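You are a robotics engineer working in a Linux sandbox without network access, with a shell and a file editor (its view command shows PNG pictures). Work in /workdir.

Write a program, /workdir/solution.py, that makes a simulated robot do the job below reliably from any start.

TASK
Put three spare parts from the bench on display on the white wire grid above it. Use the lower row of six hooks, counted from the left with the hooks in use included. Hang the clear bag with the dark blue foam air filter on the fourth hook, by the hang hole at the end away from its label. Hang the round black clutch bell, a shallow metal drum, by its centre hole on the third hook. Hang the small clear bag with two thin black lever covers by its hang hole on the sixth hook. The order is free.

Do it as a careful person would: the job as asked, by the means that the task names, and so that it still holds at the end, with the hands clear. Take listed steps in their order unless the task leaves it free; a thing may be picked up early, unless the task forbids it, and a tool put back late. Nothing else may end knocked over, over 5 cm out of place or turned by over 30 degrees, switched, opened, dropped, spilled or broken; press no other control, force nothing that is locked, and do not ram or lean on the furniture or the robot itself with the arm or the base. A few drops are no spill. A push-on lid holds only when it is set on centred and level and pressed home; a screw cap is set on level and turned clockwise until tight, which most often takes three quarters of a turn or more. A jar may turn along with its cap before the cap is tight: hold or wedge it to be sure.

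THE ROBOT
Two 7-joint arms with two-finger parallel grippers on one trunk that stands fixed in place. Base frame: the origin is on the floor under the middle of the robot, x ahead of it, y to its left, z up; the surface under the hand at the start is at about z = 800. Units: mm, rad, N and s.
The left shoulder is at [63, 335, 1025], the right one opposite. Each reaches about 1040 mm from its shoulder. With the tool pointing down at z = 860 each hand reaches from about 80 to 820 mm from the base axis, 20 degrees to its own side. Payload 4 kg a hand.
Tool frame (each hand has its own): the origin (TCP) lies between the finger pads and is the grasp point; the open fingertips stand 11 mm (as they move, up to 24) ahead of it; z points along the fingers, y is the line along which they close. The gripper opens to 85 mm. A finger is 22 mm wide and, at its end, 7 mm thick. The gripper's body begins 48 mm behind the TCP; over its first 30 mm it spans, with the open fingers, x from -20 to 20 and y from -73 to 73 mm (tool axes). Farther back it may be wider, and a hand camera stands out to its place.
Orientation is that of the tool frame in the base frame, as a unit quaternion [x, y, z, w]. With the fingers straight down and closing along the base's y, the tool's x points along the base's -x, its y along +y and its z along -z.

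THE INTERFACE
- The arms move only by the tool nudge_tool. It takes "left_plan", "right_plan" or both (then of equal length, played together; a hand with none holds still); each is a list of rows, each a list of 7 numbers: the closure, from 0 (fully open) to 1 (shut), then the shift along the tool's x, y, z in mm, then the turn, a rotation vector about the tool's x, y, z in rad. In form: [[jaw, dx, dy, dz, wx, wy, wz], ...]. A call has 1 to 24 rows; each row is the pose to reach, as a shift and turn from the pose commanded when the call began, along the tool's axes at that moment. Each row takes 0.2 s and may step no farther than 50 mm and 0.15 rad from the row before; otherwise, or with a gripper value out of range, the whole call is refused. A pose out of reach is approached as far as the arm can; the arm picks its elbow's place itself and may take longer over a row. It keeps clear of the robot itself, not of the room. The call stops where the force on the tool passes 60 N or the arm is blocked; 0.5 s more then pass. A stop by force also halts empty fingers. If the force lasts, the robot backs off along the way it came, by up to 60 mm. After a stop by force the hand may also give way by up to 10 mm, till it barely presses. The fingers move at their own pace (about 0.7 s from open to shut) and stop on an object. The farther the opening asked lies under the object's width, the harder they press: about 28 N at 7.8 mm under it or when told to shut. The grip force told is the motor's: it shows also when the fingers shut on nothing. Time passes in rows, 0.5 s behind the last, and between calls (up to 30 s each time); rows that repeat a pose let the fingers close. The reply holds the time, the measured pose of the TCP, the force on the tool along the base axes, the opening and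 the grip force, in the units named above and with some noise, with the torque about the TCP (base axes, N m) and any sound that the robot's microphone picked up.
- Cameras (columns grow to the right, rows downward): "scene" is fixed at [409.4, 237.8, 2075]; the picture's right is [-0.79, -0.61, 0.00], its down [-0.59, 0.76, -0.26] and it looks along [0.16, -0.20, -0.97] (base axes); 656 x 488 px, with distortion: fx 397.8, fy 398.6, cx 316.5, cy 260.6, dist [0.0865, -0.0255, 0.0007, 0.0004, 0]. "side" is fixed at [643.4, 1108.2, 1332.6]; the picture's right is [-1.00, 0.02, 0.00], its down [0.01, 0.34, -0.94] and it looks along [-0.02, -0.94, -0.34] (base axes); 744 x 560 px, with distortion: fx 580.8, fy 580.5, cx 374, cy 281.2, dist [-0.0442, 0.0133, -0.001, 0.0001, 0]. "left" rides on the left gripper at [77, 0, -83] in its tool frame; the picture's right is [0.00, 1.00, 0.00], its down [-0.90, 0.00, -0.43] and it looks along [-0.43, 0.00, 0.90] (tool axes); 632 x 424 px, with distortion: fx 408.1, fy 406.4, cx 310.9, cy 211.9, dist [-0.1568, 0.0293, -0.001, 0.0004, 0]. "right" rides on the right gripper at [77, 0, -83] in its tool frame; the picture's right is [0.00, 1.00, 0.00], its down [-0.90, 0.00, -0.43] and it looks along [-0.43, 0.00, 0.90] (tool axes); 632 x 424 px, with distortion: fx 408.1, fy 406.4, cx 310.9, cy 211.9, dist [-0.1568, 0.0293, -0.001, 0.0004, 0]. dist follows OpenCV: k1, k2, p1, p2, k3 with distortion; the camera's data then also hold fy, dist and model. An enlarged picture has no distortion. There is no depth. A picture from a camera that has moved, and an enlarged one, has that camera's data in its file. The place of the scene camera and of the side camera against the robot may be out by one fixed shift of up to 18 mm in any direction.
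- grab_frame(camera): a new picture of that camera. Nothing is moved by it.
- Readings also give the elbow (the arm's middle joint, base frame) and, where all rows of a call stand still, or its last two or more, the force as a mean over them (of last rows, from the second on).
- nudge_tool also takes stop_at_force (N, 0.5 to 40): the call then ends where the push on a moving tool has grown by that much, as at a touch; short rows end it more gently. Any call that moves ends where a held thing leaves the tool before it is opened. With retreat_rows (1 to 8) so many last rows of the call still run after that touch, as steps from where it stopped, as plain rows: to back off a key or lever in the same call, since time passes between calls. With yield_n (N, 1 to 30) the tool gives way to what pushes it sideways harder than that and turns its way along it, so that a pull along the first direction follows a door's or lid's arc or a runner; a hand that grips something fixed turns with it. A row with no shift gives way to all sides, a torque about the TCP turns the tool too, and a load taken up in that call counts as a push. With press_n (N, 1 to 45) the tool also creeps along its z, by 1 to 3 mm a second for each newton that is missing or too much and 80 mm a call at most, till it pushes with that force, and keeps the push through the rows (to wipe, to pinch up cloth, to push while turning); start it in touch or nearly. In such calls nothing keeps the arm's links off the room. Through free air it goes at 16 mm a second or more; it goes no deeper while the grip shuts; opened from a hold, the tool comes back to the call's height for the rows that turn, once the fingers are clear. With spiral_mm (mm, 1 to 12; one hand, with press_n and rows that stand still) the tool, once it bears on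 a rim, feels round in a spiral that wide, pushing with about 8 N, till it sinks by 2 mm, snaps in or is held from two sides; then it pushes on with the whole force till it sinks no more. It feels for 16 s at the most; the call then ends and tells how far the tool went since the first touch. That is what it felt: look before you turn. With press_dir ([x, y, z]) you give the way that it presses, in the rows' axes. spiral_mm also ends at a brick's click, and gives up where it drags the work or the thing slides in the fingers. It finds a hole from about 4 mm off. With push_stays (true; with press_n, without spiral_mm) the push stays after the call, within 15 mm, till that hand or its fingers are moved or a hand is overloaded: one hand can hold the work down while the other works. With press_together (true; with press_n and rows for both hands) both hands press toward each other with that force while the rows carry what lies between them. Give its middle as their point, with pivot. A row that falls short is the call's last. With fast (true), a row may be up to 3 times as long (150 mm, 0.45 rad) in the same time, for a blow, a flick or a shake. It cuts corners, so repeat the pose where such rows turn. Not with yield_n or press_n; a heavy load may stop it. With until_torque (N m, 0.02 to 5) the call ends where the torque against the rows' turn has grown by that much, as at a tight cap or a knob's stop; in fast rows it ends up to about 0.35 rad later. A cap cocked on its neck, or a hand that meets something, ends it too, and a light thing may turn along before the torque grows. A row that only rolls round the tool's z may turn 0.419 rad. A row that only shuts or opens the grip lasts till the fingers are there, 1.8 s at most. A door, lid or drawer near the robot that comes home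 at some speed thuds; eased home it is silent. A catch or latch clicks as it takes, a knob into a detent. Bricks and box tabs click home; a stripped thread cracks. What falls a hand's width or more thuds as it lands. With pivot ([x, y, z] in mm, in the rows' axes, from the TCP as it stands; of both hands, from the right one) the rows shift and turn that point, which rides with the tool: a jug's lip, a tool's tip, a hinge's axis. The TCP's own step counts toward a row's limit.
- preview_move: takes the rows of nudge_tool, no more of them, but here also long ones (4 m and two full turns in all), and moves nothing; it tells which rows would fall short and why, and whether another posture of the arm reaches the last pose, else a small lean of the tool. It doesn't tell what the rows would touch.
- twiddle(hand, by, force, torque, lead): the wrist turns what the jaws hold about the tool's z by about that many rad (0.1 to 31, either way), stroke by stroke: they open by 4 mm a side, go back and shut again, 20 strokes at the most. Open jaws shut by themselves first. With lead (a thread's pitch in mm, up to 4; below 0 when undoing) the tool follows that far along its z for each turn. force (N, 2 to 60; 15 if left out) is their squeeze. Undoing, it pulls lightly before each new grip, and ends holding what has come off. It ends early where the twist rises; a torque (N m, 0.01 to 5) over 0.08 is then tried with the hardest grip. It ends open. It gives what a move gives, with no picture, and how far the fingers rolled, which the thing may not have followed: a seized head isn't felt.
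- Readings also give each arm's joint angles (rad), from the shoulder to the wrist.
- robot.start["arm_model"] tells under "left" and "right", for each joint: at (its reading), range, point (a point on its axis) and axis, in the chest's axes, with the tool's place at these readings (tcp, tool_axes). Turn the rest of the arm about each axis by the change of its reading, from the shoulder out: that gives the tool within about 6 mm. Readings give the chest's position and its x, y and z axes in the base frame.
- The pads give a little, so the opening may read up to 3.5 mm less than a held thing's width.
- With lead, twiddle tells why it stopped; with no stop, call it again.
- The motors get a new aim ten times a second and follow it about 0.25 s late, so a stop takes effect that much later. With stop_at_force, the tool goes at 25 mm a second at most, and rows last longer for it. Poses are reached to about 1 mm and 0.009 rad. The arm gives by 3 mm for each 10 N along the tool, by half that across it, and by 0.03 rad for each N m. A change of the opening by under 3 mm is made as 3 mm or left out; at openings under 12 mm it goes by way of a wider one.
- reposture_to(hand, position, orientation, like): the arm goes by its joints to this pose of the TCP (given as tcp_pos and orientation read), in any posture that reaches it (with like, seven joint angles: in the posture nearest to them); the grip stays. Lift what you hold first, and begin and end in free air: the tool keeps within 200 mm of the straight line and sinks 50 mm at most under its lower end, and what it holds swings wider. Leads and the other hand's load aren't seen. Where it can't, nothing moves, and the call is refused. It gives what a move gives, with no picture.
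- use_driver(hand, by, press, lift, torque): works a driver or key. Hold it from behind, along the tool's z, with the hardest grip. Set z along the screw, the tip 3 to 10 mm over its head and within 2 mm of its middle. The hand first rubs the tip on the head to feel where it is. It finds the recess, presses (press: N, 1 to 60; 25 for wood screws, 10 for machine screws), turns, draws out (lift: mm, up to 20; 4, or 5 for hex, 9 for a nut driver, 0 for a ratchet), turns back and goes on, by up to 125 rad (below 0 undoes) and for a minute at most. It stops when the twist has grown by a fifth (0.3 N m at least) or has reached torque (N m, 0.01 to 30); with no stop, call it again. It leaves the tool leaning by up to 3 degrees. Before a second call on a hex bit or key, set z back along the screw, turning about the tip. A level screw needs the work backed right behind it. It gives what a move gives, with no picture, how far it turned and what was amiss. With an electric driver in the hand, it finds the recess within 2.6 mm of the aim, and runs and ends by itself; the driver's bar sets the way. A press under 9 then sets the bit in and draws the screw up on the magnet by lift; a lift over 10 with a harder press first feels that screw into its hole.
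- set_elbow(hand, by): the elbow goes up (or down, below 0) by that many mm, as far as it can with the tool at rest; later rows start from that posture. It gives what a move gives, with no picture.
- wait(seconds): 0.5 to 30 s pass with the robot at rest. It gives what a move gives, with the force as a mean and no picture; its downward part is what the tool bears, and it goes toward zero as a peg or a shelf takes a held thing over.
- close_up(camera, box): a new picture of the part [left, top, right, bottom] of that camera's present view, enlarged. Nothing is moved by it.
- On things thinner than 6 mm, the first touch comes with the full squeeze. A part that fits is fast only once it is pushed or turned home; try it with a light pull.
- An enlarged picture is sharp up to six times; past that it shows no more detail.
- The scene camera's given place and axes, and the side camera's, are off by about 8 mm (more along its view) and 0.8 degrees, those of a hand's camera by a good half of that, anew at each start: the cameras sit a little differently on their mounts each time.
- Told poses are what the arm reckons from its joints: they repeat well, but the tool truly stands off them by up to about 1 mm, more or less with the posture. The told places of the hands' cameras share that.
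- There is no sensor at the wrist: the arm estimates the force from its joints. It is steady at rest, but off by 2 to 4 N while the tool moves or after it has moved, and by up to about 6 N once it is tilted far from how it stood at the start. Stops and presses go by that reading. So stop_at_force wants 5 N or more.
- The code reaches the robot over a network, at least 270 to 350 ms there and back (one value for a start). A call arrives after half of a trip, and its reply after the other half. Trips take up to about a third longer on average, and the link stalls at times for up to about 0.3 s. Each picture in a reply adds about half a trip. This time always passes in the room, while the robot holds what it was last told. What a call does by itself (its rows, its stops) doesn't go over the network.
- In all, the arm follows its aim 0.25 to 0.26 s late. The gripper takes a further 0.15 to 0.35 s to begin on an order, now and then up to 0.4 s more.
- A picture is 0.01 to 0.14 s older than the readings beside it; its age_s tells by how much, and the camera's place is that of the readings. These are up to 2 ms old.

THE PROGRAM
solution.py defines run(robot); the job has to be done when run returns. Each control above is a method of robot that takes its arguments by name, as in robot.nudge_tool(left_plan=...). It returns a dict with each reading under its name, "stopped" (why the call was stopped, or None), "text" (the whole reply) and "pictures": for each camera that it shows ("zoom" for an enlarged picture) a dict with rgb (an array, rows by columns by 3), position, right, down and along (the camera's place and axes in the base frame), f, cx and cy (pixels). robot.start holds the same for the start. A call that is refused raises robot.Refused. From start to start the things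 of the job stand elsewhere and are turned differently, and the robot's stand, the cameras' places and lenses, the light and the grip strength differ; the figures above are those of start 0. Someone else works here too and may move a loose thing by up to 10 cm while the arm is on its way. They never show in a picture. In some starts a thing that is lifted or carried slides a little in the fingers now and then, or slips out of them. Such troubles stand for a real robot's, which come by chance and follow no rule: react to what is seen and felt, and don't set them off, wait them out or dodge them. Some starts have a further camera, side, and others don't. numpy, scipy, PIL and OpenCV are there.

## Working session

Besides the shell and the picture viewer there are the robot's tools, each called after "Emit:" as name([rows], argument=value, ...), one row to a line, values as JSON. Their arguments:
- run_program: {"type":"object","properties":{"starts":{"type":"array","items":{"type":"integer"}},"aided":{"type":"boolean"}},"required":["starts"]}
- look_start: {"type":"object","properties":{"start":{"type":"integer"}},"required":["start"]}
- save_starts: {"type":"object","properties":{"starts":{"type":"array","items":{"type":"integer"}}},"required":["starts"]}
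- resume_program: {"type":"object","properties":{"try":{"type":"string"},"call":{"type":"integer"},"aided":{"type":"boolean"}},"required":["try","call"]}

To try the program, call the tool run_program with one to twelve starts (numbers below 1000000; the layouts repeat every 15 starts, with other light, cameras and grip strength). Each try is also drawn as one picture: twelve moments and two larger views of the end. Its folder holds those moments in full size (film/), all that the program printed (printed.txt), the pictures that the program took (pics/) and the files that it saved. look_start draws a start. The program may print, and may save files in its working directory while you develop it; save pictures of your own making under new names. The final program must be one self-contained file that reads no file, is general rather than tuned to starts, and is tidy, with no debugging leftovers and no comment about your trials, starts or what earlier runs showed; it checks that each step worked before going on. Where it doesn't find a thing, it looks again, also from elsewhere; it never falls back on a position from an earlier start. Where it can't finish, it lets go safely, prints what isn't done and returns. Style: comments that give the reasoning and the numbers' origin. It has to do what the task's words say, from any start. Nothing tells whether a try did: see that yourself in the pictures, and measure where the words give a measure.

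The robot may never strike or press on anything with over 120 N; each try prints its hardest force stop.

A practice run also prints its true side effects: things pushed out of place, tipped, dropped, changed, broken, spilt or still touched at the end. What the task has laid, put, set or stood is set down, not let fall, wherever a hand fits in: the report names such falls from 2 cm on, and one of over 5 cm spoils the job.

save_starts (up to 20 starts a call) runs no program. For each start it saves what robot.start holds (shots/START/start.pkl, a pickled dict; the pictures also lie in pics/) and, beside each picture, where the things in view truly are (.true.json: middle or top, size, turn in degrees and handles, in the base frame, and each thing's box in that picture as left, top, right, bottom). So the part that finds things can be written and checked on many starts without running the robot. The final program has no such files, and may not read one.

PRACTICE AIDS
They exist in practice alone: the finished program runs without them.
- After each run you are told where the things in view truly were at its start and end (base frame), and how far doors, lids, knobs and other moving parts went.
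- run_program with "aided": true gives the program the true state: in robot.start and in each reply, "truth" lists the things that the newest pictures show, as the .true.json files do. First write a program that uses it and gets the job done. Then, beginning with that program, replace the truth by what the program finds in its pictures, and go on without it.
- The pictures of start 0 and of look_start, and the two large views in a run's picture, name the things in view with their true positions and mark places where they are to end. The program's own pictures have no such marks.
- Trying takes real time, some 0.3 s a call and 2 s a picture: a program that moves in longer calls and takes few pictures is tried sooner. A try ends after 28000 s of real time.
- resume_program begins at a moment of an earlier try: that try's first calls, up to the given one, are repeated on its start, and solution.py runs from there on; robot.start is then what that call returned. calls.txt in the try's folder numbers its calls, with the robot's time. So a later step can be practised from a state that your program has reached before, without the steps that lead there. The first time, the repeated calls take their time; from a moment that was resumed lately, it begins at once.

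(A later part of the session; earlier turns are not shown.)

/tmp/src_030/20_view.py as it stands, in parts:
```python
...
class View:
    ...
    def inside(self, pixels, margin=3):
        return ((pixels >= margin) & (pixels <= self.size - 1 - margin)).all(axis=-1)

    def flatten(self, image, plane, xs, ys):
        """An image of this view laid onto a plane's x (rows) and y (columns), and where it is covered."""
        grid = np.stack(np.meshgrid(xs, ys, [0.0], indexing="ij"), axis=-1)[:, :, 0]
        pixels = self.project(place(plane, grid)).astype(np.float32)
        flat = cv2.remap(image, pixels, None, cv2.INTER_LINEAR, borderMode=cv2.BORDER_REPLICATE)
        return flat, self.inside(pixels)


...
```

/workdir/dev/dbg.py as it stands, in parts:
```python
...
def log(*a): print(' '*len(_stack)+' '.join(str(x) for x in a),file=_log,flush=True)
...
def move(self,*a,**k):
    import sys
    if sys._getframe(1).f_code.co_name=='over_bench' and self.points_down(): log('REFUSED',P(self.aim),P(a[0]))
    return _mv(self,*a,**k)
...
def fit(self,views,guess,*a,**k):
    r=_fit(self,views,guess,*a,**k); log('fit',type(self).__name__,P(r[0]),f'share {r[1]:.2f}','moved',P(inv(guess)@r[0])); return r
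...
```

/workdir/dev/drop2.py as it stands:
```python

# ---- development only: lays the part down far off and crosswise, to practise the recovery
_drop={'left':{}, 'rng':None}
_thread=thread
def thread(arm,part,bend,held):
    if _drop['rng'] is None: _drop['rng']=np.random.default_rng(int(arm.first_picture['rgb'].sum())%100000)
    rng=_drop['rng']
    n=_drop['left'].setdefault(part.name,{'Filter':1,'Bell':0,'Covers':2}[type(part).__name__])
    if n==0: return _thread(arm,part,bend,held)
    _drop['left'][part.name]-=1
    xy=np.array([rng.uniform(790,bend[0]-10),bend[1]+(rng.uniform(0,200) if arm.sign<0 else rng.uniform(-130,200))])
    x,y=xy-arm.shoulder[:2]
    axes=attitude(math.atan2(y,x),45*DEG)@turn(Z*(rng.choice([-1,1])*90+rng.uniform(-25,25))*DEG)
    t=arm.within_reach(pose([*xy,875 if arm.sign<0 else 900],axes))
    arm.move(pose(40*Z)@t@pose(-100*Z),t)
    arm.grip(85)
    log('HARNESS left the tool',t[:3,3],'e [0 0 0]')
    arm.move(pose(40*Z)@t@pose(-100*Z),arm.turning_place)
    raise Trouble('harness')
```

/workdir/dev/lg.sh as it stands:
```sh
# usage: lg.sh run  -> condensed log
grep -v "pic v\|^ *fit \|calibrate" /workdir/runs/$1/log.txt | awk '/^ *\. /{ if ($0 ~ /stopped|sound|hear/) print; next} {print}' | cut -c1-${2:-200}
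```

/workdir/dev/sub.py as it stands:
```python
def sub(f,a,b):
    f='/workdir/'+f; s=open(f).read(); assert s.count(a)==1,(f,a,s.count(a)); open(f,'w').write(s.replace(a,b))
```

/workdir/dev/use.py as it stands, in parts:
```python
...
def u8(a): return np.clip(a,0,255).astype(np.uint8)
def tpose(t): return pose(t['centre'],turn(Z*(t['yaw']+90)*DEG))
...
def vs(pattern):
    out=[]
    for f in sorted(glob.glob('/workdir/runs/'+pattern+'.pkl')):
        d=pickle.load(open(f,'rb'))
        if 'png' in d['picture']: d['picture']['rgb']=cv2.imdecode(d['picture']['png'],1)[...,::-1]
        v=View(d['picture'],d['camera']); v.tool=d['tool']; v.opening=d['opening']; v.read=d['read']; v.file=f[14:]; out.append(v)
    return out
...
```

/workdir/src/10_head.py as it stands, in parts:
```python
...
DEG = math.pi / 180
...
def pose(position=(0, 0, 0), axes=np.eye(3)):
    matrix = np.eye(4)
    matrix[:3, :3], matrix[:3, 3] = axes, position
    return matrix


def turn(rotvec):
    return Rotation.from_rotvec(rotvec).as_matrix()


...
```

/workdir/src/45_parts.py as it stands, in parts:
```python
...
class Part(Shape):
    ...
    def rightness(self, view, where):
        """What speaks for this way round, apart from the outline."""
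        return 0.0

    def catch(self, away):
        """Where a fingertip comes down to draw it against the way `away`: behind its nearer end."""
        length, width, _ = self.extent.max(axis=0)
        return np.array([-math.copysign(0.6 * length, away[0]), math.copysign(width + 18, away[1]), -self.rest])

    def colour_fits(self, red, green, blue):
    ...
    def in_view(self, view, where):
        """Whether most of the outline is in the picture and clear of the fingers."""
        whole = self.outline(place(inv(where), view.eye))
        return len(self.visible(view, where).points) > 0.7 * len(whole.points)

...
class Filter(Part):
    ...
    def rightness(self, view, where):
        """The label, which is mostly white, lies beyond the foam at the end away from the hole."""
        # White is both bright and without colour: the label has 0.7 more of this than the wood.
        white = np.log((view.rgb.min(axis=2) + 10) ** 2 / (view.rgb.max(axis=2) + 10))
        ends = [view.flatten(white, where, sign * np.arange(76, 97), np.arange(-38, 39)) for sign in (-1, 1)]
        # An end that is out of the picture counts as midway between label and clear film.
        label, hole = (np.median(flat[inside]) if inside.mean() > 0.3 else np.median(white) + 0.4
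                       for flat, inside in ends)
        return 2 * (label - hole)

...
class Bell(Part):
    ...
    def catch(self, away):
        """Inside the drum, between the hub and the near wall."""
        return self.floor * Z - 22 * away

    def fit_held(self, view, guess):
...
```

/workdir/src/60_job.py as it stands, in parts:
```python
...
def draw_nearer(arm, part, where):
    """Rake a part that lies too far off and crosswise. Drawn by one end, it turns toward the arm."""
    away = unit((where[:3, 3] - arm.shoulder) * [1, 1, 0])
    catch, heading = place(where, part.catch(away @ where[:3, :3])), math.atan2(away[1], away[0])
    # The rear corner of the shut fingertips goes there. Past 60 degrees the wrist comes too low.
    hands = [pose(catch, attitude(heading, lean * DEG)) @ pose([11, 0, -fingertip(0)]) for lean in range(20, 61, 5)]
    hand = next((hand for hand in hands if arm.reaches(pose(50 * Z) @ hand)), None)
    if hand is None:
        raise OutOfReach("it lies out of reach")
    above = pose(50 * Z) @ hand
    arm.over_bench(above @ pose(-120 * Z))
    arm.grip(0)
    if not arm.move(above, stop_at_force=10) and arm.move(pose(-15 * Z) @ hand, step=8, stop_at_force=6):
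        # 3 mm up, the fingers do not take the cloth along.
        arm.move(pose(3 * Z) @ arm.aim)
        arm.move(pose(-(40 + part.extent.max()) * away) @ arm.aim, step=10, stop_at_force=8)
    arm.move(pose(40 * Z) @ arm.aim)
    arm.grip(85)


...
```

```bash
cd /workdir; sh dev/lg.sh 033_start201 170 | awk '/HARNESS/{p=1} p' | grep -v "choose_grasp\|= spot" | head -70
```

```text
  HARNESS left the tool [810.3 -61.4 900. ] e [0 0 0]
  EXC hang Trouble('harness')
 = let_go None TRUE [811.0, -98.0, 814.0] yaw 60.0 tilt 0 cpu 0.0
 = search [812.8 -96.8 813.6][ 0.1 -0.3 60.4] TRUE [811.0, -98.0, 814.0] yaw 60.0 tilt 0 cpu 3.7
  EXC hover_over OutOfReach('it lies out of reach')
  . l t 221.6 [889.3 -71.1 815.3] e [1.1 0.2 9.2] F [2.9, 0.6, 3.0] w 0.0 q 0.23 1.44 -1.04 0.56 1.27 0.65 -0.31 stopped in row 9 (left hand): the force on the tool chang
 = draw_nearer None TRUE [747.0, -100.0, 814.0] yaw 120.0 tilt 0 cpu 0.0
 = let_go None TRUE [747.0, -100.0, 814.0] yaw 120.0 tilt 0 cpu 0.0
 = search [748.  -98.7 813.2][ -0.6   0.4 120.5] TRUE [747.0, -100.0, 814.0] yaw 120.0 tilt 0 cpu 1.0
 = hover_over [747.9 -98.5 812.9][  0.    0.  120.6] TRUE [747.0, -100.0, 814.0] yaw 120.0 tilt 0 cpu 2.1
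  = still_there [747.7 -98.8 812.9][  0.    0.  120.6] TRUE [747.0, -100.0, 814.0] yaw 120.0 tilt 0 cpu 0.1
  . l t 263.7 [ 764.2 -126.8  815.1] e [ 1.  -0.3 12.8] F [1.4, -2.3, 4.1] w 85.3 q 0.35 1.29 -0.59 0.54 0.34 0.92 0.49 stopped in row 5 (left hand): the force on the too
  = still_there [ 751.1 -103.5  812.2][  0.    0.  119.7] TRUE [744.0, -93.0, 813.0] yaw 120.0 tilt 1 cpu 0.1
 = pick [-37.2   0.   -0.6][  0. 150.   0.] TRUE [740.0, -91.0, 886.0] yaw 120.0 tilt 1 cpu 0.2
  . l t 280.8 [652.  261.  807.3] e [ 0.7  0.6 55.1] F [-0.5, 1.6, 2.1] w 80.0 q -0.30 1.07 -1.04 1.15 0.89 1.36 -0.64 stopped in row 12 (left hand): the force on the too
  . l t 282.4 [652.7 261.6 862.4] e [-0.9  0.  -0.3] F [-1.1, 1.5, 0.9] w 85.3 q -0.30 1.07 -1.04 1.16 0.88 1.36 -0.64  ['heard: thud']
 = let_go None TRUE [597.0, 265.0, 816.0] yaw 180.0 tilt 6 cpu 0.0
 = search [592.2 266.8 813.3][ 0.1 -8.9  0.2] TRUE [597.0, 265.0, 816.0] yaw 180.0 tilt 6 cpu 1.9
 = hover_over [592.7 266.1 813.8][ 0.1 -7.   0.2] TRUE [597.0, 265.0, 816.0] yaw 180.0 tilt 6 cpu 3.1
  = still_there [590.9 265.6 813.8][ 0.3 -7.6  0.3] TRUE [597.0, 265.0, 816.0] yaw 180.0 tilt 6 cpu 0.1
  . l t 307.9 [618.9 265.7 815.7] e [-1.2 -0.4 10.1] F [-1.0, 2.3, 2.2] w 85.3 q -0.40 1.00 -1.02 1.51 1.01 1.07 -0.85 stopped in row 5 (left hand): the force on the tool
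  = still_there [590.9 264.1 812.2][ 4.2 -4.2  0.2] TRUE [597.0, 264.0, 813.0] yaw 180.0 tilt 4 cpu 0.1
 = pick [-28.  -0.  14.][180.   0.   0.] TRUE [595.0, 265.0, 886.0] yaw 180.0 tilt 3 cpu 0.2
  = see_in_hand [-29.2   0.6  12.6] hole [69.   0.5 20.3] turn [ 3.1  4.5 -0. ] TRUE in hand [-23.8   0.8  12.9] tilt 3
  = see_in_hand [-29.2   0.7  12.6] hole [69.   0.6 20.4] turn [ 3.2  4.6 -0.1] TRUE in hand [-23.7   0.4  12.5] tilt 5
 = carry None TRUE [556.0, 310.0, 918.0] yaw 180.0 tilt 5 cpu 0.5
   = see_in_hand [-29.2   0.6  12.6] hole [69.   0.5 20.3] turn [ 2.7  4.5 -0. ] TRUE in hand [-23.2  -0.1  12.1] tilt 75
   = see_in_hand [-29.    0.9  12.3] hole [69.2  0.8 20.1] turn [ 4.5  4.5 -0.1] TRUE in hand [-23.1  -0.3  12.6] tilt 80
   . l t 326.3 [ 954.1   24.5 1060.8] e [-11.1  -0.2   9.2] F [4.4, 0.2, 2.1] w 80.0 q 0.27 1.13 -0.59 0.94 2.39 0.80 -2.00 stopped in row 10 (left hand): the force on th
   = see_in_hand [-29.1   0.9  12.4] hole [69.1  0.8 19.6] turn [ 4.6  4.2 -0.1] TRUE in hand [-23.    0.3  13. ] tilt 81
   = wire_in_hole (2.85, -1.84) TRUE [954.0, 24.0, 1046.0] yaw 180.0 tilt 81 cpu 0.0
   = see_in_hand [-29.1   0.9  12.3] hole [69.1  0.9 19.5] turn [ 4.7  4.2 -0.1] TRUE in hand [-22.9  -0.1  13.3] tilt 80
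   . l t 333.9 [ 954.2   24.6 1061. ] e [-11.4  -0.3  10.2] F [1.0, 0.5, 1.6] w 80.0 q 0.27 1.13 -0.59 0.93 2.36 0.79 -1.97 stopped in row 9 (left hand): the force on the
   = see_in_hand [-29.2   0.9  12.5] hole [69.1  0.9 18.9] turn [ 4.8  3.7 -0.1] TRUE in hand [-23.    0.4  13.5] tilt 80
   = wire_in_hole (3.28, -2.09) TRUE [954.0, 24.0, 1047.0] yaw 180.0 tilt 80 cpu 0.0
   = see_in_hand [-29.2   0.9  12.5] hole [69.1  0.8 18.9] turn [ 4.5  3.7 -0.1] TRUE in hand [-22.6   0.5  12.5] tilt 79
   . l t 341.4 [ 953.9   24.5 1059.2] e [-11.7   0.3  10.3] F [5.8, -0.5, 2.0] w 80.0 q 0.27 1.12 -0.59 0.93 2.34 0.79 -1.96 stopped in row 9 (left hand): the force on th
   = see_in_hand [-29.4   0.9  12.7] hole [69.   0.8 18.4] turn [ 4.4  3.3 -0.1] TRUE in hand [-23.1  -0.2  13.5] tilt 80
   = wire_in_hole (3.03, -1.84) TRUE [953.0, 25.0, 1045.0] yaw 180.0 tilt 80 cpu 0.0
   = see_in_hand [-29.3   0.8  12.8] hole [69.   0.7 18.4] turn [ 4.   3.3 -0.1] TRUE in hand [-23.3  -0.2  12.9] tilt 80
   . l t 349.0 [ 954.6   24.4 1063.4] e [-11.1  -0.4   8.9] F [1.9, 0.6, 1.8] w 80.0 q 0.28 1.12 -0.59 0.92 2.33 0.78 -1.95 stopped in row 10 (left hand): the force on th
   = see_in_hand [-29.5   0.9  13.1] hole [68.9  0.8 17.4] turn [ 4.3  2.6 -0. ] TRUE in hand [-23.   -0.1  13.2] tilt 81
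   = wire_in_hole (3.01, -2) TRUE [954.0, 24.0, 1048.0] yaw 180.0 tilt 81 cpu 0.0
   = see_in_hand [-29.5   0.8  13. ] hole [68.9  0.7 17.6] turn [ 3.9  2.7 -0. ] TRUE in hand [-23.2   0.3  13.2] tilt 79
   . l t 356.3 [ 954.4   26.4 1061.7] e [-11.7   0.4  11.3] F [4.8, -0.8, 1.1] w 80.0 q 0.27 1.11 -0.59 0.92 2.28 0.76 -1.91 stopped in row 9 (left hand): the force on th
   = see_in_hand [-29.7   0.7  13.3] hole [68.7  0.6 16.8] turn [3.4 2.  0. ] TRUE in hand [-22.4  -0.2  13.4] tilt 80
   = wire_in_hole (3.55, -1.97) TRUE [953.0, 27.0, 1049.0] yaw 180.0 tilt 80 cpu 0.0
   = see_in_hand [-29.7   0.8  13.4] hole [68.8  0.6 16.8] turn [3.5 2.  0. ] TRUE in hand [-22.5  -0.3  13.7] tilt 80
   . l t 364.1 [ 954.4   22.3 1062. ] e [-10.9  -0.6  10.4] F [2.0, -1.3, 2.7] w 80.0 q 0.28 1.11 -0.58 0.91 2.28 0.76 -1.91 stopped in row 10 (left hand): the force on t
   = see_in_hand [-29.6   0.9  13.4] hole [68.9  0.7 16.1] turn [4.2 1.6 0. ] TRUE in hand [-22.8  -0.3  13.6] tilt 81
   = wire_in_hole (3.62, -2.11) TRUE [954.0, 22.0, 1048.0] yaw 180.0 tilt 81 cpu 0.0
   EXC thread Trouble('its hole did not go over the hook')
  EXC hang Trouble('its hole did not go over the hook')
  . l t 383.7 [652.  261.  807.3] e [-0.   1.5 31.6] F [-1.0, 0.4, 3.8] w 80.0 q -0.26 1.03 -0.87 1.18 0.76 1.25 -0.58 stopped in row 9 (left hand): the force on the tool
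 = let_go None TRUE [626.0, 263.0, 824.0] yaw 180.0 tilt 11 cpu 0.0
 = measure_hook [ 981.    24.2 1127.3] TRUE [626.0, 263.0, 824.0] yaw 180.0 tilt 11 cpu 0.9
 = search [620.9 265.  820.4][ -1.8 -13.4  -0.1] TRUE [626.0, 263.0, 824.0] yaw 180.0 tilt 11 cpu 1.7
 = hover_over [621.9 264.1 821.2][ -1.9 -11.5  -0.1] TRUE [626.0, 263.0, 824.0] yaw 180.0 tilt 11 cpu 2.7
  = still_there [619.8 263.7 820.8][ -2.1 -12.1  -0.1] TRUE [626.0, 263.0, 824.0] yaw 180.0 tilt 11 cpu 0.1
  . l t 441.1 [647.6 263.8 824.9] e [-2.   0.1  8.9] F [-2.5, -0.2, 3.9] w 85.3 q -0.45 1.05 -1.12 1.50 1.13 1.05 -0.88 stopped in row 5 (left hand): the force on the too
  = still_there [620.2 262.2 818.2][ 2.1 -8.3 -0. ] TRUE [626.0, 263.0, 819.0] yaw 179.0 tilt 8 cpu 0.1
 = pick [-28.  -0.  14.][180.   0.   0.] TRUE [626.0, 262.0, 893.0] yaw 179.0 tilt 8 cpu 0.2
  = see_in_hand [-28.7   0.6  12.5] hole [69.5  0.9 19.5] turn [ 3.7  4.1 -0.3] TRUE in hand [-23.2   0.6  12.6] tilt 8
  = see_in_hand [-28.8   0.7  12.3] hole [69.4  1.  19.7] turn [ 4.3  4.3 -0.4] TRUE in hand [-23.1  -0.1  13.1] tilt 4
 = carry None TRUE [557.0, 310.0, 917.0] yaw 180.0 tilt 4 cpu 0.4
   = see_in_hand [-28.8   0.5  12.5] hole [69.5  0.9 19.6] turn [ 3.5  4.1 -0.3] TRUE in hand [-22.8  -0.5  12.6] tilt 76
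   = see_in_hand [-28.7   0.7  12.2] hole [69.5  1.  19.5] turn [ 4.6  4.2 -0.3] TRUE in hand [-22.5  -0.5  13.4] tilt 79
   . l t 459.5 [ 954.4   25.3 1060.6] e [-6.6 -0.6  6.5] F [4.3, -0.3, 1.9] w 80.0 q 0.27 1.15 -0.59 0.91 2.38 0.79 -1.98 stopped in row 14 (left hand): the force on the 
   = see_in_hand [-30.    0.5  14.4] hole [68.5  0.5 14.1] turn [ 2.9 -0.2  0. ] TRUE in hand [-21.9  -0.2  14.3] tilt 85
   = wire_in_hole (4.2, -2.12) TRUE [960.0, 25.0, 1044.0] yaw 181.0 tilt 85 cpu 0.0
```

```bash
cd /workdir; cat dev/use.py; awk '/t 282.4/{p=1} p' runs/033_start201/log.txt | grep "pic v\|= spot" | head -12 | cut -c1-150
```

```text
import glob, os, sys, time
exec(''.join(open(f).read() for f in sorted(glob.glob('/workdir/src/[1-4]*.py'))))
sys.path.insert(0,"/workdir/dev")
from vis import load, pk, montage, save, stretch
import pickle, json
np.set_printoptions(linewidth=200,suppress=True,precision=2)
def toolpose(r,h): return pose(r[h+'_tcp_pos'],Rotation.from_quat(r[h+'_orientation']).as_matrix())
NOM=pose([76.6,0,-83.1],Rotation.from_matrix(np.array([[0,1,0],[-.9037,0,-.4282],[-.4282,0,.9037]]).T).as_matrix())
_c={}
def mount(run,h):
    if (run,h) not in _c:
        ps=[p for p in pk(f'{run}/x*.pkl') if 'dist' in p and np.linalg.norm(p['position']-p['read'][h+'_tcp_pos'])<135 and p['rgb'].shape[0]==424]
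        ms=np.array([inv(toolpose(p['read'],h))@told_pose(p) for p in ps])
        told=pose(np.median(ms[:,:3,3],0),Rotation.from_matrix(ms[:,:3,:3]).mean().as_matrix())
        _c[run,h]=told,calibrate(load(f'{run}/pics/000_{h}.png'),told)[0]
    return _c[run,h]
def views(run,name,h):
    out=[]; told,true=mount(run,h)
    for p in pk(f'{run}/x*_{name}.pkl'):
        v=View(p,told_pose(p)@inv(told)@true); v.tool=told_pose(p)@inv(told); v.read=p['read']; v.opening=p['read'][h+'_width']; out.append(v)
    return out
def u8(a): return np.clip(a,0,255).astype(np.uint8)
def tpose(t): return pose(t['centre'],turn(Z*(t['yaw']+90)*DEG))
def tr(r,name): return [x for x in r['truth'] if x['name'].startswith(name)][0]
def dots(v,pts,S=2,col=(255,0,0),im=None,r=1):
    if im is None: im=cv2.resize(u8(v.rgb),None,fx=S,fy=S,interpolation=cv2.INTER_CUBIC)
    for u in np.reshape(pts,(-1,2)): cv2.circle(im,tuple(int(k) for k in (u+.5)*S),r,col,-1)
    return im
def vs(pattern):
    out=[]
    for f in sorted(glob.glob('/workdir/runs/'+pattern+'.pkl')):
        d=pickle.load(open(f,'rb'))
        if 'png' in d['picture']: d['picture']['rgb']=cv2.imdecode(d['picture']['png'],1)[...,::-1]
        v=View(d['picture'],d['camera']); v.tool=d['tool']; v.opening=d['opening']; v.read=d['read']; v.file=f[14:]; out.append(v)
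    return out
def in_tool(v):
    w=View(v.picture,inv(v.tool)@v.camera); w.tool=np.eye(4); w.opening=v.opening; w.file=v.file; w.read=v.read; return w
   pic v044_Filter_spot
   pic v045_Filter_spot
  = spot ([592.2 266.8 813.3][ 0.1 -8.9  0.2], 0.913) TRUE [597.0, 265.0, 816.0] yaw 180.0 tilt 6 cpu 1.9
   pic v046_Filter_spot
   pic v047_Filter_spot
  = spot ([592.7 266.1 813.8][ 0.1 -7.   0.2], 0.947) TRUE [597.0, 265.0, 816.0] yaw 180.0 tilt 6 cpu 3.1
   pic v048_Filter_still_there
   pic v049_Filter_still_there
   pic v050_Filter_look_in_hand
   pic v051_Filter_look_in_hand
    pic v052_Filter_look_in_hand
    pic v053_Filter_look_in_hand
```

```bash
cd /workdir; cat > /tmp/a.py <<'E'
exec(open('/workdir/dev/use.py').read())
V=vs('033_start201/v04[4-7]*')+vs('033_start201/v05[03]*')
F=Filter()
for v in V[:4]:
    w=pose([592.5,266,813.6],turn(np.array([0,-7*DEG,0])))
    print(v.file,F.rightness(v,w),F.rightness(v,w@pose(axes=turn(Z*math.pi))))
    white = np.log((v.rgb.min(axis=2) + 10) ** 2 / (v.rgb.max(axis=2) + 10))
    print([ (np.median(f[i]),i.mean()) for f,i in [v.flatten(white, w, sign * np.arange(76, 97), np.arange(-38, 39)) for sign in (-1, 1)]],np.median(white))
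ims=[cv2.resize(u8(v.rgb),(632,424)) for v in V]
cv2.imwrite('/tmp/m.png',np.vstack([np.hstack(ims[i:i+2]) for i in (0,2,4)])[...,::-1])
E
python3 /tmp/a.py
```

```text
033_start201/v044_Filter_spot.pkl -0.054534912 0.054534912
[(np.float32(4.829626), np.float64(1.0)), (np.float32(4.8568935), np.float64(1.0))] 4.5962467
033_start201/v045_Filter_spot.pkl 0.10094452 -0.10094452
[(np.float32(4.732944), np.float64(1.0)), (np.float32(4.6824718), np.float64(1.0))] 4.384499
033_start201/v046_Filter_spot.pkl -0.14520073 0.14520073
[(np.float32(4.7971697), np.float64(1.0)), (np.float32(4.86977), np.float64(1.0))] 4.409993
033_start201/v047_Filter_spot.pkl 0.12173271 -0.12173271
[(np.float32(4.7464404), np.float64(1.0)), (np.float32(4.685574), np.float64(1.0))] 4.319105
```

View /tmp/m.png

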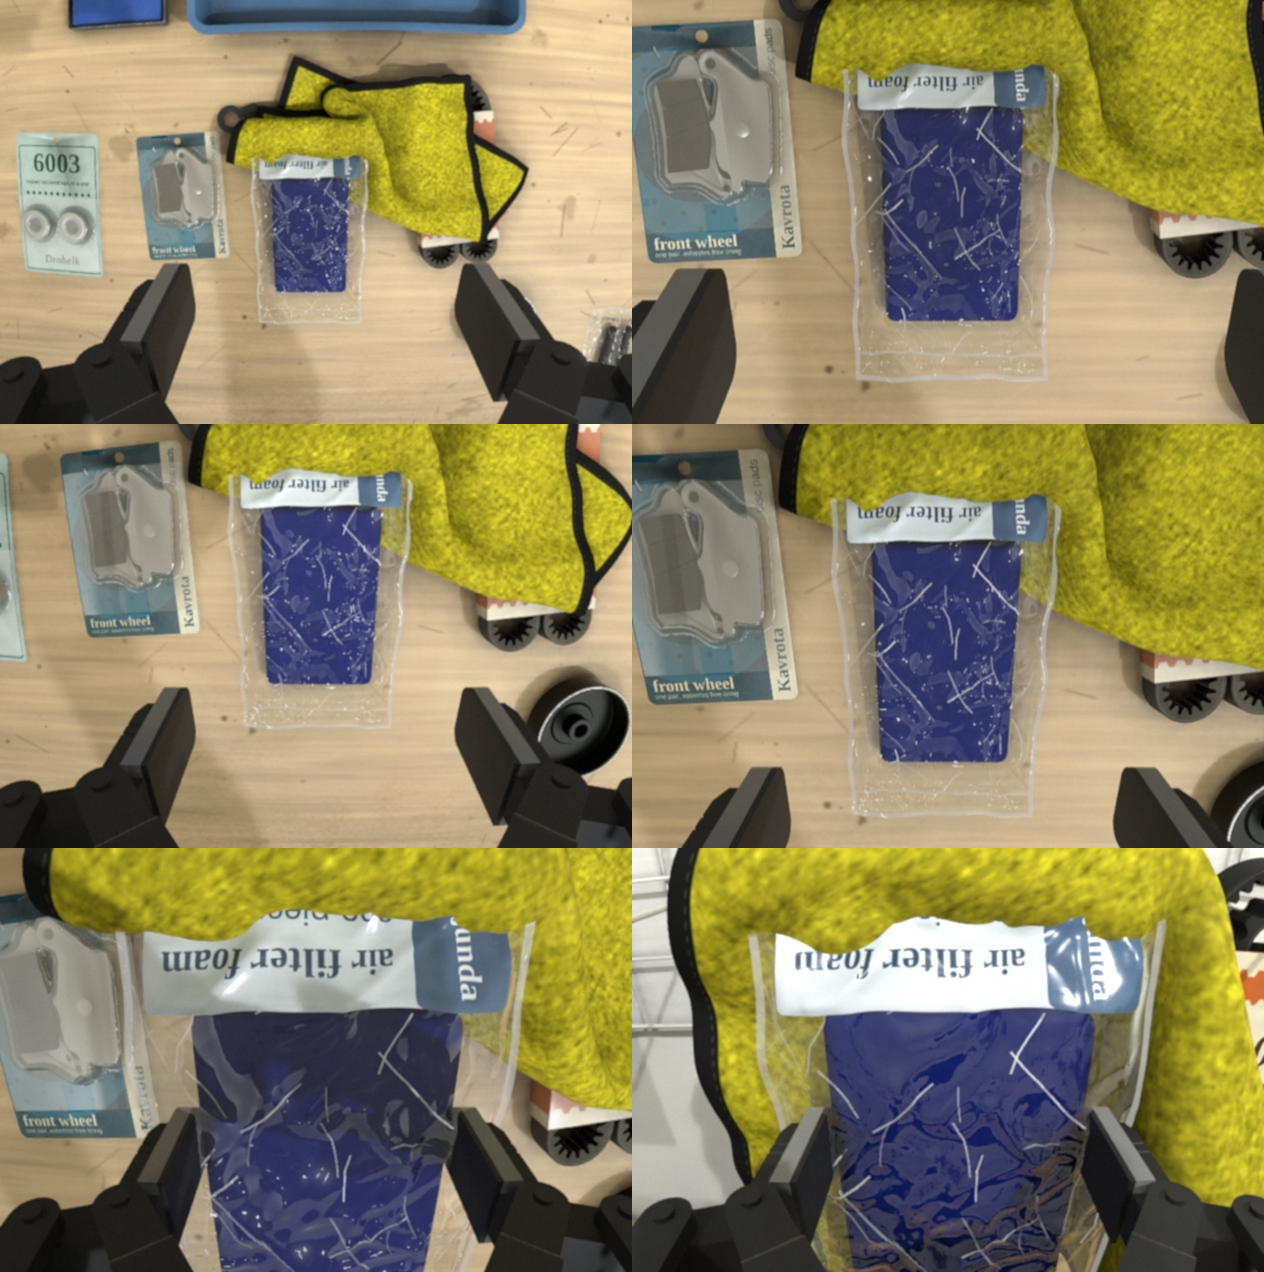

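```bash
cd /workdir; cat > /tmp/a.py <<'E'
exec(open('/workdir/dev/use.py').read())
import itertools
F=Filter()
rows=[]
files=[f for pat in ('014_*','02[2-9]_*','03[03]_*') for f in glob.glob('/workdir/runs/'+pat+'/v*_Filter_spot.pkl')]
print(len(files))
def right(view,where,lo,hi,q):
    white = np.log((view.rgb.min(axis=2) + 10) ** 2 / (view.rgb.max(axis=2) + 10))
    ends = [view.flatten(white, where, sign * np.arange(lo, hi), np.arange(-38, 39)) for sign in (-1, 1)]
    label, hole = (np.percentile(flat[inside],q) if inside.mean() > 0.3 else np.median(white) + 0.4 for flat, inside in ends)
    return label-hole
opts=[(76,97,50),(70,92,50),(70,92,65),(70,97,70),(70,85,60)]
for f in files:
    v=vs(f[14:-4])[0]
    t=[x for x in v.read.get('truth') or [] if x['name'].startswith('air')]
    if not t or t[0]['centre'][2]>850: continue
    t=t[0]; w=tpose(t)
    if t['tilt']>90: w=w@pose(axes=turn(Z*math.pi))
    if not F.in_view(v,w): continue
    w,s=F.fit([v],w,[3,3,5,.15,.15,.05],(8,5,3))
    if s<.6: continue
    rows.append((v.file,t['tilt'],[right(v,w,*o) for o in opts]))
R=np.array([r[2] for r in rows]); print(len(R)); print(opts)
print(np.percentile(R,[0,1,5,25,50],axis=0))
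for r in sorted(rows,key=lambda r:min(r[2]))[:25]: print(r[0],r[1],np.array(r[2]))
E
python3 /tmp/a.py
```

```text
997
775
[(76, 97, 50), (70, 92, 50), (70, 92, 65), (70, 97, 70), (70, 85, 60)]
[[-2.29 -0.59 -0.14 -0.19 -0.07]
 [-2.18 -0.45  0.26  0.19  0.36]
 [-0.63  0.19  0.37  0.34  0.42]
 [ 0.47  0.52  0.54  0.55  0.57]
 [ 0.62  0.66  0.67  0.66  0.7 ]]
033_start201/v074_Filter_spot.pkl 11 [-2.29 -0.3   0.32  0.25  0.48]
033_start201/v167_Filter_spot.pkl 8 [-2.25 -0.56  0.29  0.2   0.45]
033_start201/v128_Filter_spot.pkl 13 [-2.25 -0.58  0.26  0.16  0.42]
033_start201/v132_Filter_spot.pkl 12 [-2.23 -0.58  0.21  0.11  0.4 ]
033_start201/v134_Filter_spot.pkl 12 [-2.21 -0.59  0.24  0.14  0.41]
033_start201/v138_Filter_spot.pkl 12 [-2.2  -0.51  0.24  0.17  0.41]
033_start201/v221_Filter_spot.pkl 10 [-2.19 -0.24  0.33  0.28  0.44]
033_start201/v140_Filter_spot.pkl 12 [-2.19 -0.45  0.29  0.21  0.44]
033_start201/v126_Filter_spot.pkl 13 [-2.18 -0.43  0.29  0.21  0.45]
033_start201/v165_Filter_spot.pkl 8 [-2.15 -0.42  0.3   0.24  0.46]
033_start201/v073_Filter_spot.pkl 11 [-2.14 -0.1   0.36  0.3   0.51]
033_start201/v127_Filter_spot.pkl 13 [-2.13 -0.48  0.27  0.19  0.46]
033_start201/v166_Filter_spot.pkl 8 [-2.13 -0.46  0.3   0.23  0.47]
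033_start201/v131_Filter_spot.pkl 12 [-2.09 -0.37  0.24  0.15  0.39]
033_start201/v133_Filter_spot.pkl 12 [-2.07 -0.47  0.27  0.19  0.45]
033_start201/v139_Filter_spot.pkl 12 [-2.06 -0.35  0.31  0.25  0.47]
033_start201/v137_Filter_spot.pkl 12 [-2.06 -0.25  0.24  0.17  0.39]
033_start201/v220_Filter_spot.pkl 10 [-2.05 -0.03  0.36  0.31  0.49]
033_start201/v125_Filter_spot.pkl 13 [-2.04 -0.19  0.28  0.21  0.43]
033_start201/v164_Filter_spot.pkl 8 [-2.01 -0.19  0.29  0.22  0.42]
033_start201/v072_Filter_spot.pkl 11 [-2.    0.09  0.44  0.39  0.53]
033_start201/v047_Filter_spot.pkl 6 [-2.    0.17  0.4   0.35  0.5 ]
033_start201/v101_Filter_spot.pkl 5 [-2.   -0.03  0.39  0.33  0.48]
033_start201/v099_Filter_spot.pkl 5 [-1.95 -0.03  0.34  0.29  0.45]
033_start201/v219_Filter_spot.pkl 10 [-1.93  0.07  0.4   0.34  0.51]
```

```bash
cd /workdir; for d in runs/02[7-9]_* runs/03[03]_*; do awk -v d=${d#runs/} '/= pick/{lean=($0 !~ /\]\[ *-?180\. *-?0\. *-?0\. *\]/); if(lean){g=$0; sub(/TRUE.*/,"",g); o=""}} lean && /stopped in row/{match($0,/e \[[^]]*\]/); o=o" "substr($0,RSTART,RLENGTH)} lean && /thud/{o=o" THUD"} lean && /= let_go/{print d, g, o, substr($0,15,60); lean=0}' $d/log.txt; done
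```

```text
027_start112  = pick [-2.1 -0.  24. ][179.8   0.    7.9]   e [ 0.1 -0.1 18. ]  TRUE [349.0, -66.0, 808.0] yaw 38.0 tilt 0 cpu 0.0
028_start207  = pick [-12.9  -0.   22.6][173.9   0.   46.6]   e [ 0.4 -0.1  4.1]  TRUE [575.0, -272.0, 808.0] yaw -1.0 tilt 0 cpu 0.0
028_start209  = pick [-14.8  -0.   21.3][171.7   0.   54.1]   e [ 0.1  0.7 18.5]  TRUE [579.0, -288.0, 808.0] yaw -2.0 tilt 0 cpu 0.1
029_start200  = pick [-4.3 -0.  24.5][179.3   0.   15.7]   e [ 0.1  0.7 22.6]  TRUE [399.0, -112.0, 808.0] yaw 76.0 tilt 0 cpu 0.0
029_start200  = pick [-12.9  -0.   22.6][173.9   0.   46.6]   e [ 0.2 -0.6 16.1]  TRUE [392.0, -126.0, 808.0] yaw 79.0 tilt 0 cpu 0.0
029_start201  = pick [-37.7  -0.   -4. ][171.7   0.   54.1]   e [ 0.2 -0.4 26.7]  TRUE [605.0, 257.0, 808.0] yaw 2.0 tilt 0 cpu 0.0
029_start201  = pick [-4.3 -0.  24.5][179.3   0.   15.7]   e [ 0.3  0.4 21.1]  TRUE [425.0, -134.0, 808.0] yaw 176.0 tilt 0 cpu 0.0
029_start201  = pick [-10.9  -0.   23.6][175.7   0.   39. ]   e [ 0.2  0.5 12.3]  TRUE [433.0, -134.0, 808.0] yaw 176.0 tilt 0 cpu 0.0
029_start202  = pick [-14.8  -0.   21.3][171.7   0.   54.1]   e [-0.3  0.7 22.1]  TRUE [339.0, -82.0, 808.0] yaw 33.0 tilt 0 cpu 0.0
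029_start202  = pick [-8.8 -0.  24.2][177.3   0.   31.3]   e [-0.2  0.7  9.4]  TRUE [328.0, -86.0, 808.0] yaw 34.0 tilt 0 cpu 0.0
029_start203  = pick [-31.9  -0.   10.4][179.3   0.   15.7]   e [-0.1 -0.3  1.5]  TRUE [581.0, 330.0, 808.0] yaw 0.0 tilt 0 cpu 0.0
029_start203  = pick [-7.4 -0.  16.8][169.1   0.   61.6]   e [-0.7  0.1 19.5]  TRUE [310.0, 387.0, 812.0] yaw 27.0 tilt 0 cpu 0.0
029_start206  = pick [-37.2  -0.   -0.6][173.9   0.   46.6]    TRUE [797.0, 297.0, 812.0] yaw -73.0 tilt 0 cpu 0.0
029_start206  = pick [-37.2  -0.   -0.6][173.9   0.   46.6]   e [-0.   1.  22.4]  TRUE [516.0, 309.0, 808.0] yaw 1.0 tilt 0 cpu 0.0
029_start208  = pick [-36.3  -0.    2.6][175.7   0.   39. ]   e [ 0.1 -0.1 17.9]  TRUE [498.0, 313.0, 808.0] yaw 180.0 tilt 180 cpu 0.0
029_start208  = pick [-16.3  -0.   19.7][169.1   0.   61.6]   e [ 0.   0.2 24.8]  TRUE [351.0, -87.0, 808.0] yaw 255.0 tilt 180 cpu 0.0
029_start208  = pick [-4.3 -0.  24.5][179.3   0.   15.7]   e [ 0.4  0.7 21.9]  TRUE [351.0, -90.0, 808.0] yaw 255.0 tilt 180 cpu 0.0
030_start205  = pick [-8.8 -0.  24.2][177.3   0.   31.3]   THUD e [1.9 1.4 6. ]  TRUE [458.0, -289.0, 808.0] yaw 138.0 tilt 0 cpu 0.0
033_start201  = pick [-37.2   0.   -0.6][  0. 150.   0.]   e [ 0.7  0.6 55.1] THUD  TRUE [597.0, 265.0, 816.0] yaw 180.0 tilt 6 cpu 0.0
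033_start201  = pick [-8.8  0.  24.2][  0. 160.   0.]   e [ 0.9 -0.1 29. ]  TRUE [434.0, -134.0, 808.0] yaw -4.0 tilt 0 cpu 0.0
033_start201  = pick [-17.6  -0.   17.8][  0. 135.   0.]   e [-0.5  0.1 51.8] THUD  TRUE [400.0, -132.0, 808.0] yaw 176.0 tilt 0 cpu 0.0
033_start202  = pick [-37.2  -0.   -0.6][173.9   0.   46.6]   e [ 0.3 -0.5 31.9]  TRUE [521.0, 308.0, 808.0] yaw 1.0 tilt 0 cpu 0.0
033_start202  = pick [-16.3  -0.   19.7][  0. 140.   0.]   e [-0.  -0.4 46.5] THUD  TRUE [331.0, -81.0, 808.0] yaw 219.0 tilt 0 cpu 0.0
033_start202  = pick [-16.3  -0.   19.7][169.1   0.   61.6]   e [ 0.6  0.4 47.7]  TRUE [339.0, -61.0, 808.0] yaw 224.0 tilt 0 cpu 0.0
033_start203  = pick [-37.2  -0.   -0.6][173.9   0.   46.6]   e [  7.8 -19.5 -37.7]  TRUE [816.0, 294.0, 812.0] yaw -71.0 tilt 0 cpu 0.0
033_start206  = pick [-37.2   0.   -0.6][  0. 150.   0.]   e [-0.3  0.9 48.7] THUD  TRUE [502.0, 312.0, 808.0] yaw 181.0 tilt 0 cpu 0.0
033_start206  = pick [-16.3  -0.   19.7][  0. 140.   0.]   e [-0.3 -0.1 45.7] THUD  TRUE [327.0, 89.0, 808.0] yaw 233.0 tilt 0 cpu 0.0
033_start206  = pick [-8.8  0.  24.2][  0. 160.   0.]   e [-0.1  0.2 29.8]  TRUE [334.0, 98.0, 808.0] yaw 53.0 tilt 0 cpu 0.0
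033_start208  = pick [-37.8  -0.   -7.5][169.1   0.   61.6]   e [ 0.5 -0.2 54.3]  TRUE [564.0, 310.0, 808.0] yaw 0.0 tilt 0 cpu 0.0
033_start208  = pick [-8.8  0.  24.2][  0. 160.   0.]   e [ 0.3 -0.4 33.3]  TRUE [354.0, -78.0, 808.0] yaw 255.0 tilt 0 cpu 0.0
033_start208  = pick [-12.9   0.   22.6][  0. 150.   0.]   e [-0.2  0.1 35.1]  TRUE [358.0, -60.0, 808.0] yaw 76.0 tilt 0 cpu 0.0
```

```bash
cd /workdir; cat > /tmp/e.py <<'E'
exec(open('dev/sub.py').read())
sub('src/45_parts.py','''        """Where a fingertip comes down to draw it against the way `away`: behind its nearer end."""
        length, width, _ = self.extent.max(axis=0)
        return np.array([-math.copysign(0.6 * length, away[0]), math.copysign(width + 18, away[1]), -self.rest])
''','''        """Where a fingertip goes to draw it against the way `away`: behind its nearer end.

        Just under the seam it catches the bag, but not a cloth that the bag lies on.
        """
        length, width, _ = self.extent.max(axis=0)
        return np.array([-math.copysign(0.7 * length, away[0]), math.copysign(width + 18, away[1]), -1.0])
''')
sub('src/45_parts.py','''        return self.floor * Z - 22 * away
''','''        return -22 * away
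''')
sub('src/45_parts.py','''sign * np.arange(76, 97), np''','''sign * np.arange(70, 85), np''')
sub('src/45_parts.py','''(np.median(flat[inside]) if''','''(np.percentile(flat[inside], 60) if''')
sub('src/60_job.py','''    if not arm.move(above, stop_at_force=10) and arm.move(pose(-15 * Z) @ hand, step=8, stop_at_force=6):
        # 3 mm up, the fingers do not take the cloth along.
        arm.move(pose(3 * Z) @ arm.aim)
        arm.move(pose(-(40 + part.extent.max()) * away) @ arm.aim, step=10, stop_at_force=8)
''','''    if arm.move(above, hand, step=10, stop_at_force=6):
        arm.move(pose(3 * Z) @ arm.aim)
    # This turns a bag by some 45 degrees. A longer stroke would shove it into other things.
    arm.move(pose(-(15 + 0.8 * part.extent.max()) * away) @ arm.aim, step=10, stop_at_force=6)
''')
sub('dev/drop2.py',"{'Filter':1,'Bell':0,'Covers':2}","{'Filter':0,'Bell':0,'Covers':1}")
sub('dev/drop2.py',"    _drop['left'][part.name]-=1\n","    _drop['left'][part.name]-=1\n")
open('dev/drop2.py','a').write('''
_tt=take_turn
def take_turn(arm,part,row):
    return _tt(arm,part,row) if isinstance(part,Covers) else True
''')
E
python3 /tmp/e.py; cat src/*.py dev/dbg.py dev/drop2.py > solution.py; python3 -c "import ast;ast.parse(open('solution.py').read())"
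```

```text
(no output)
```

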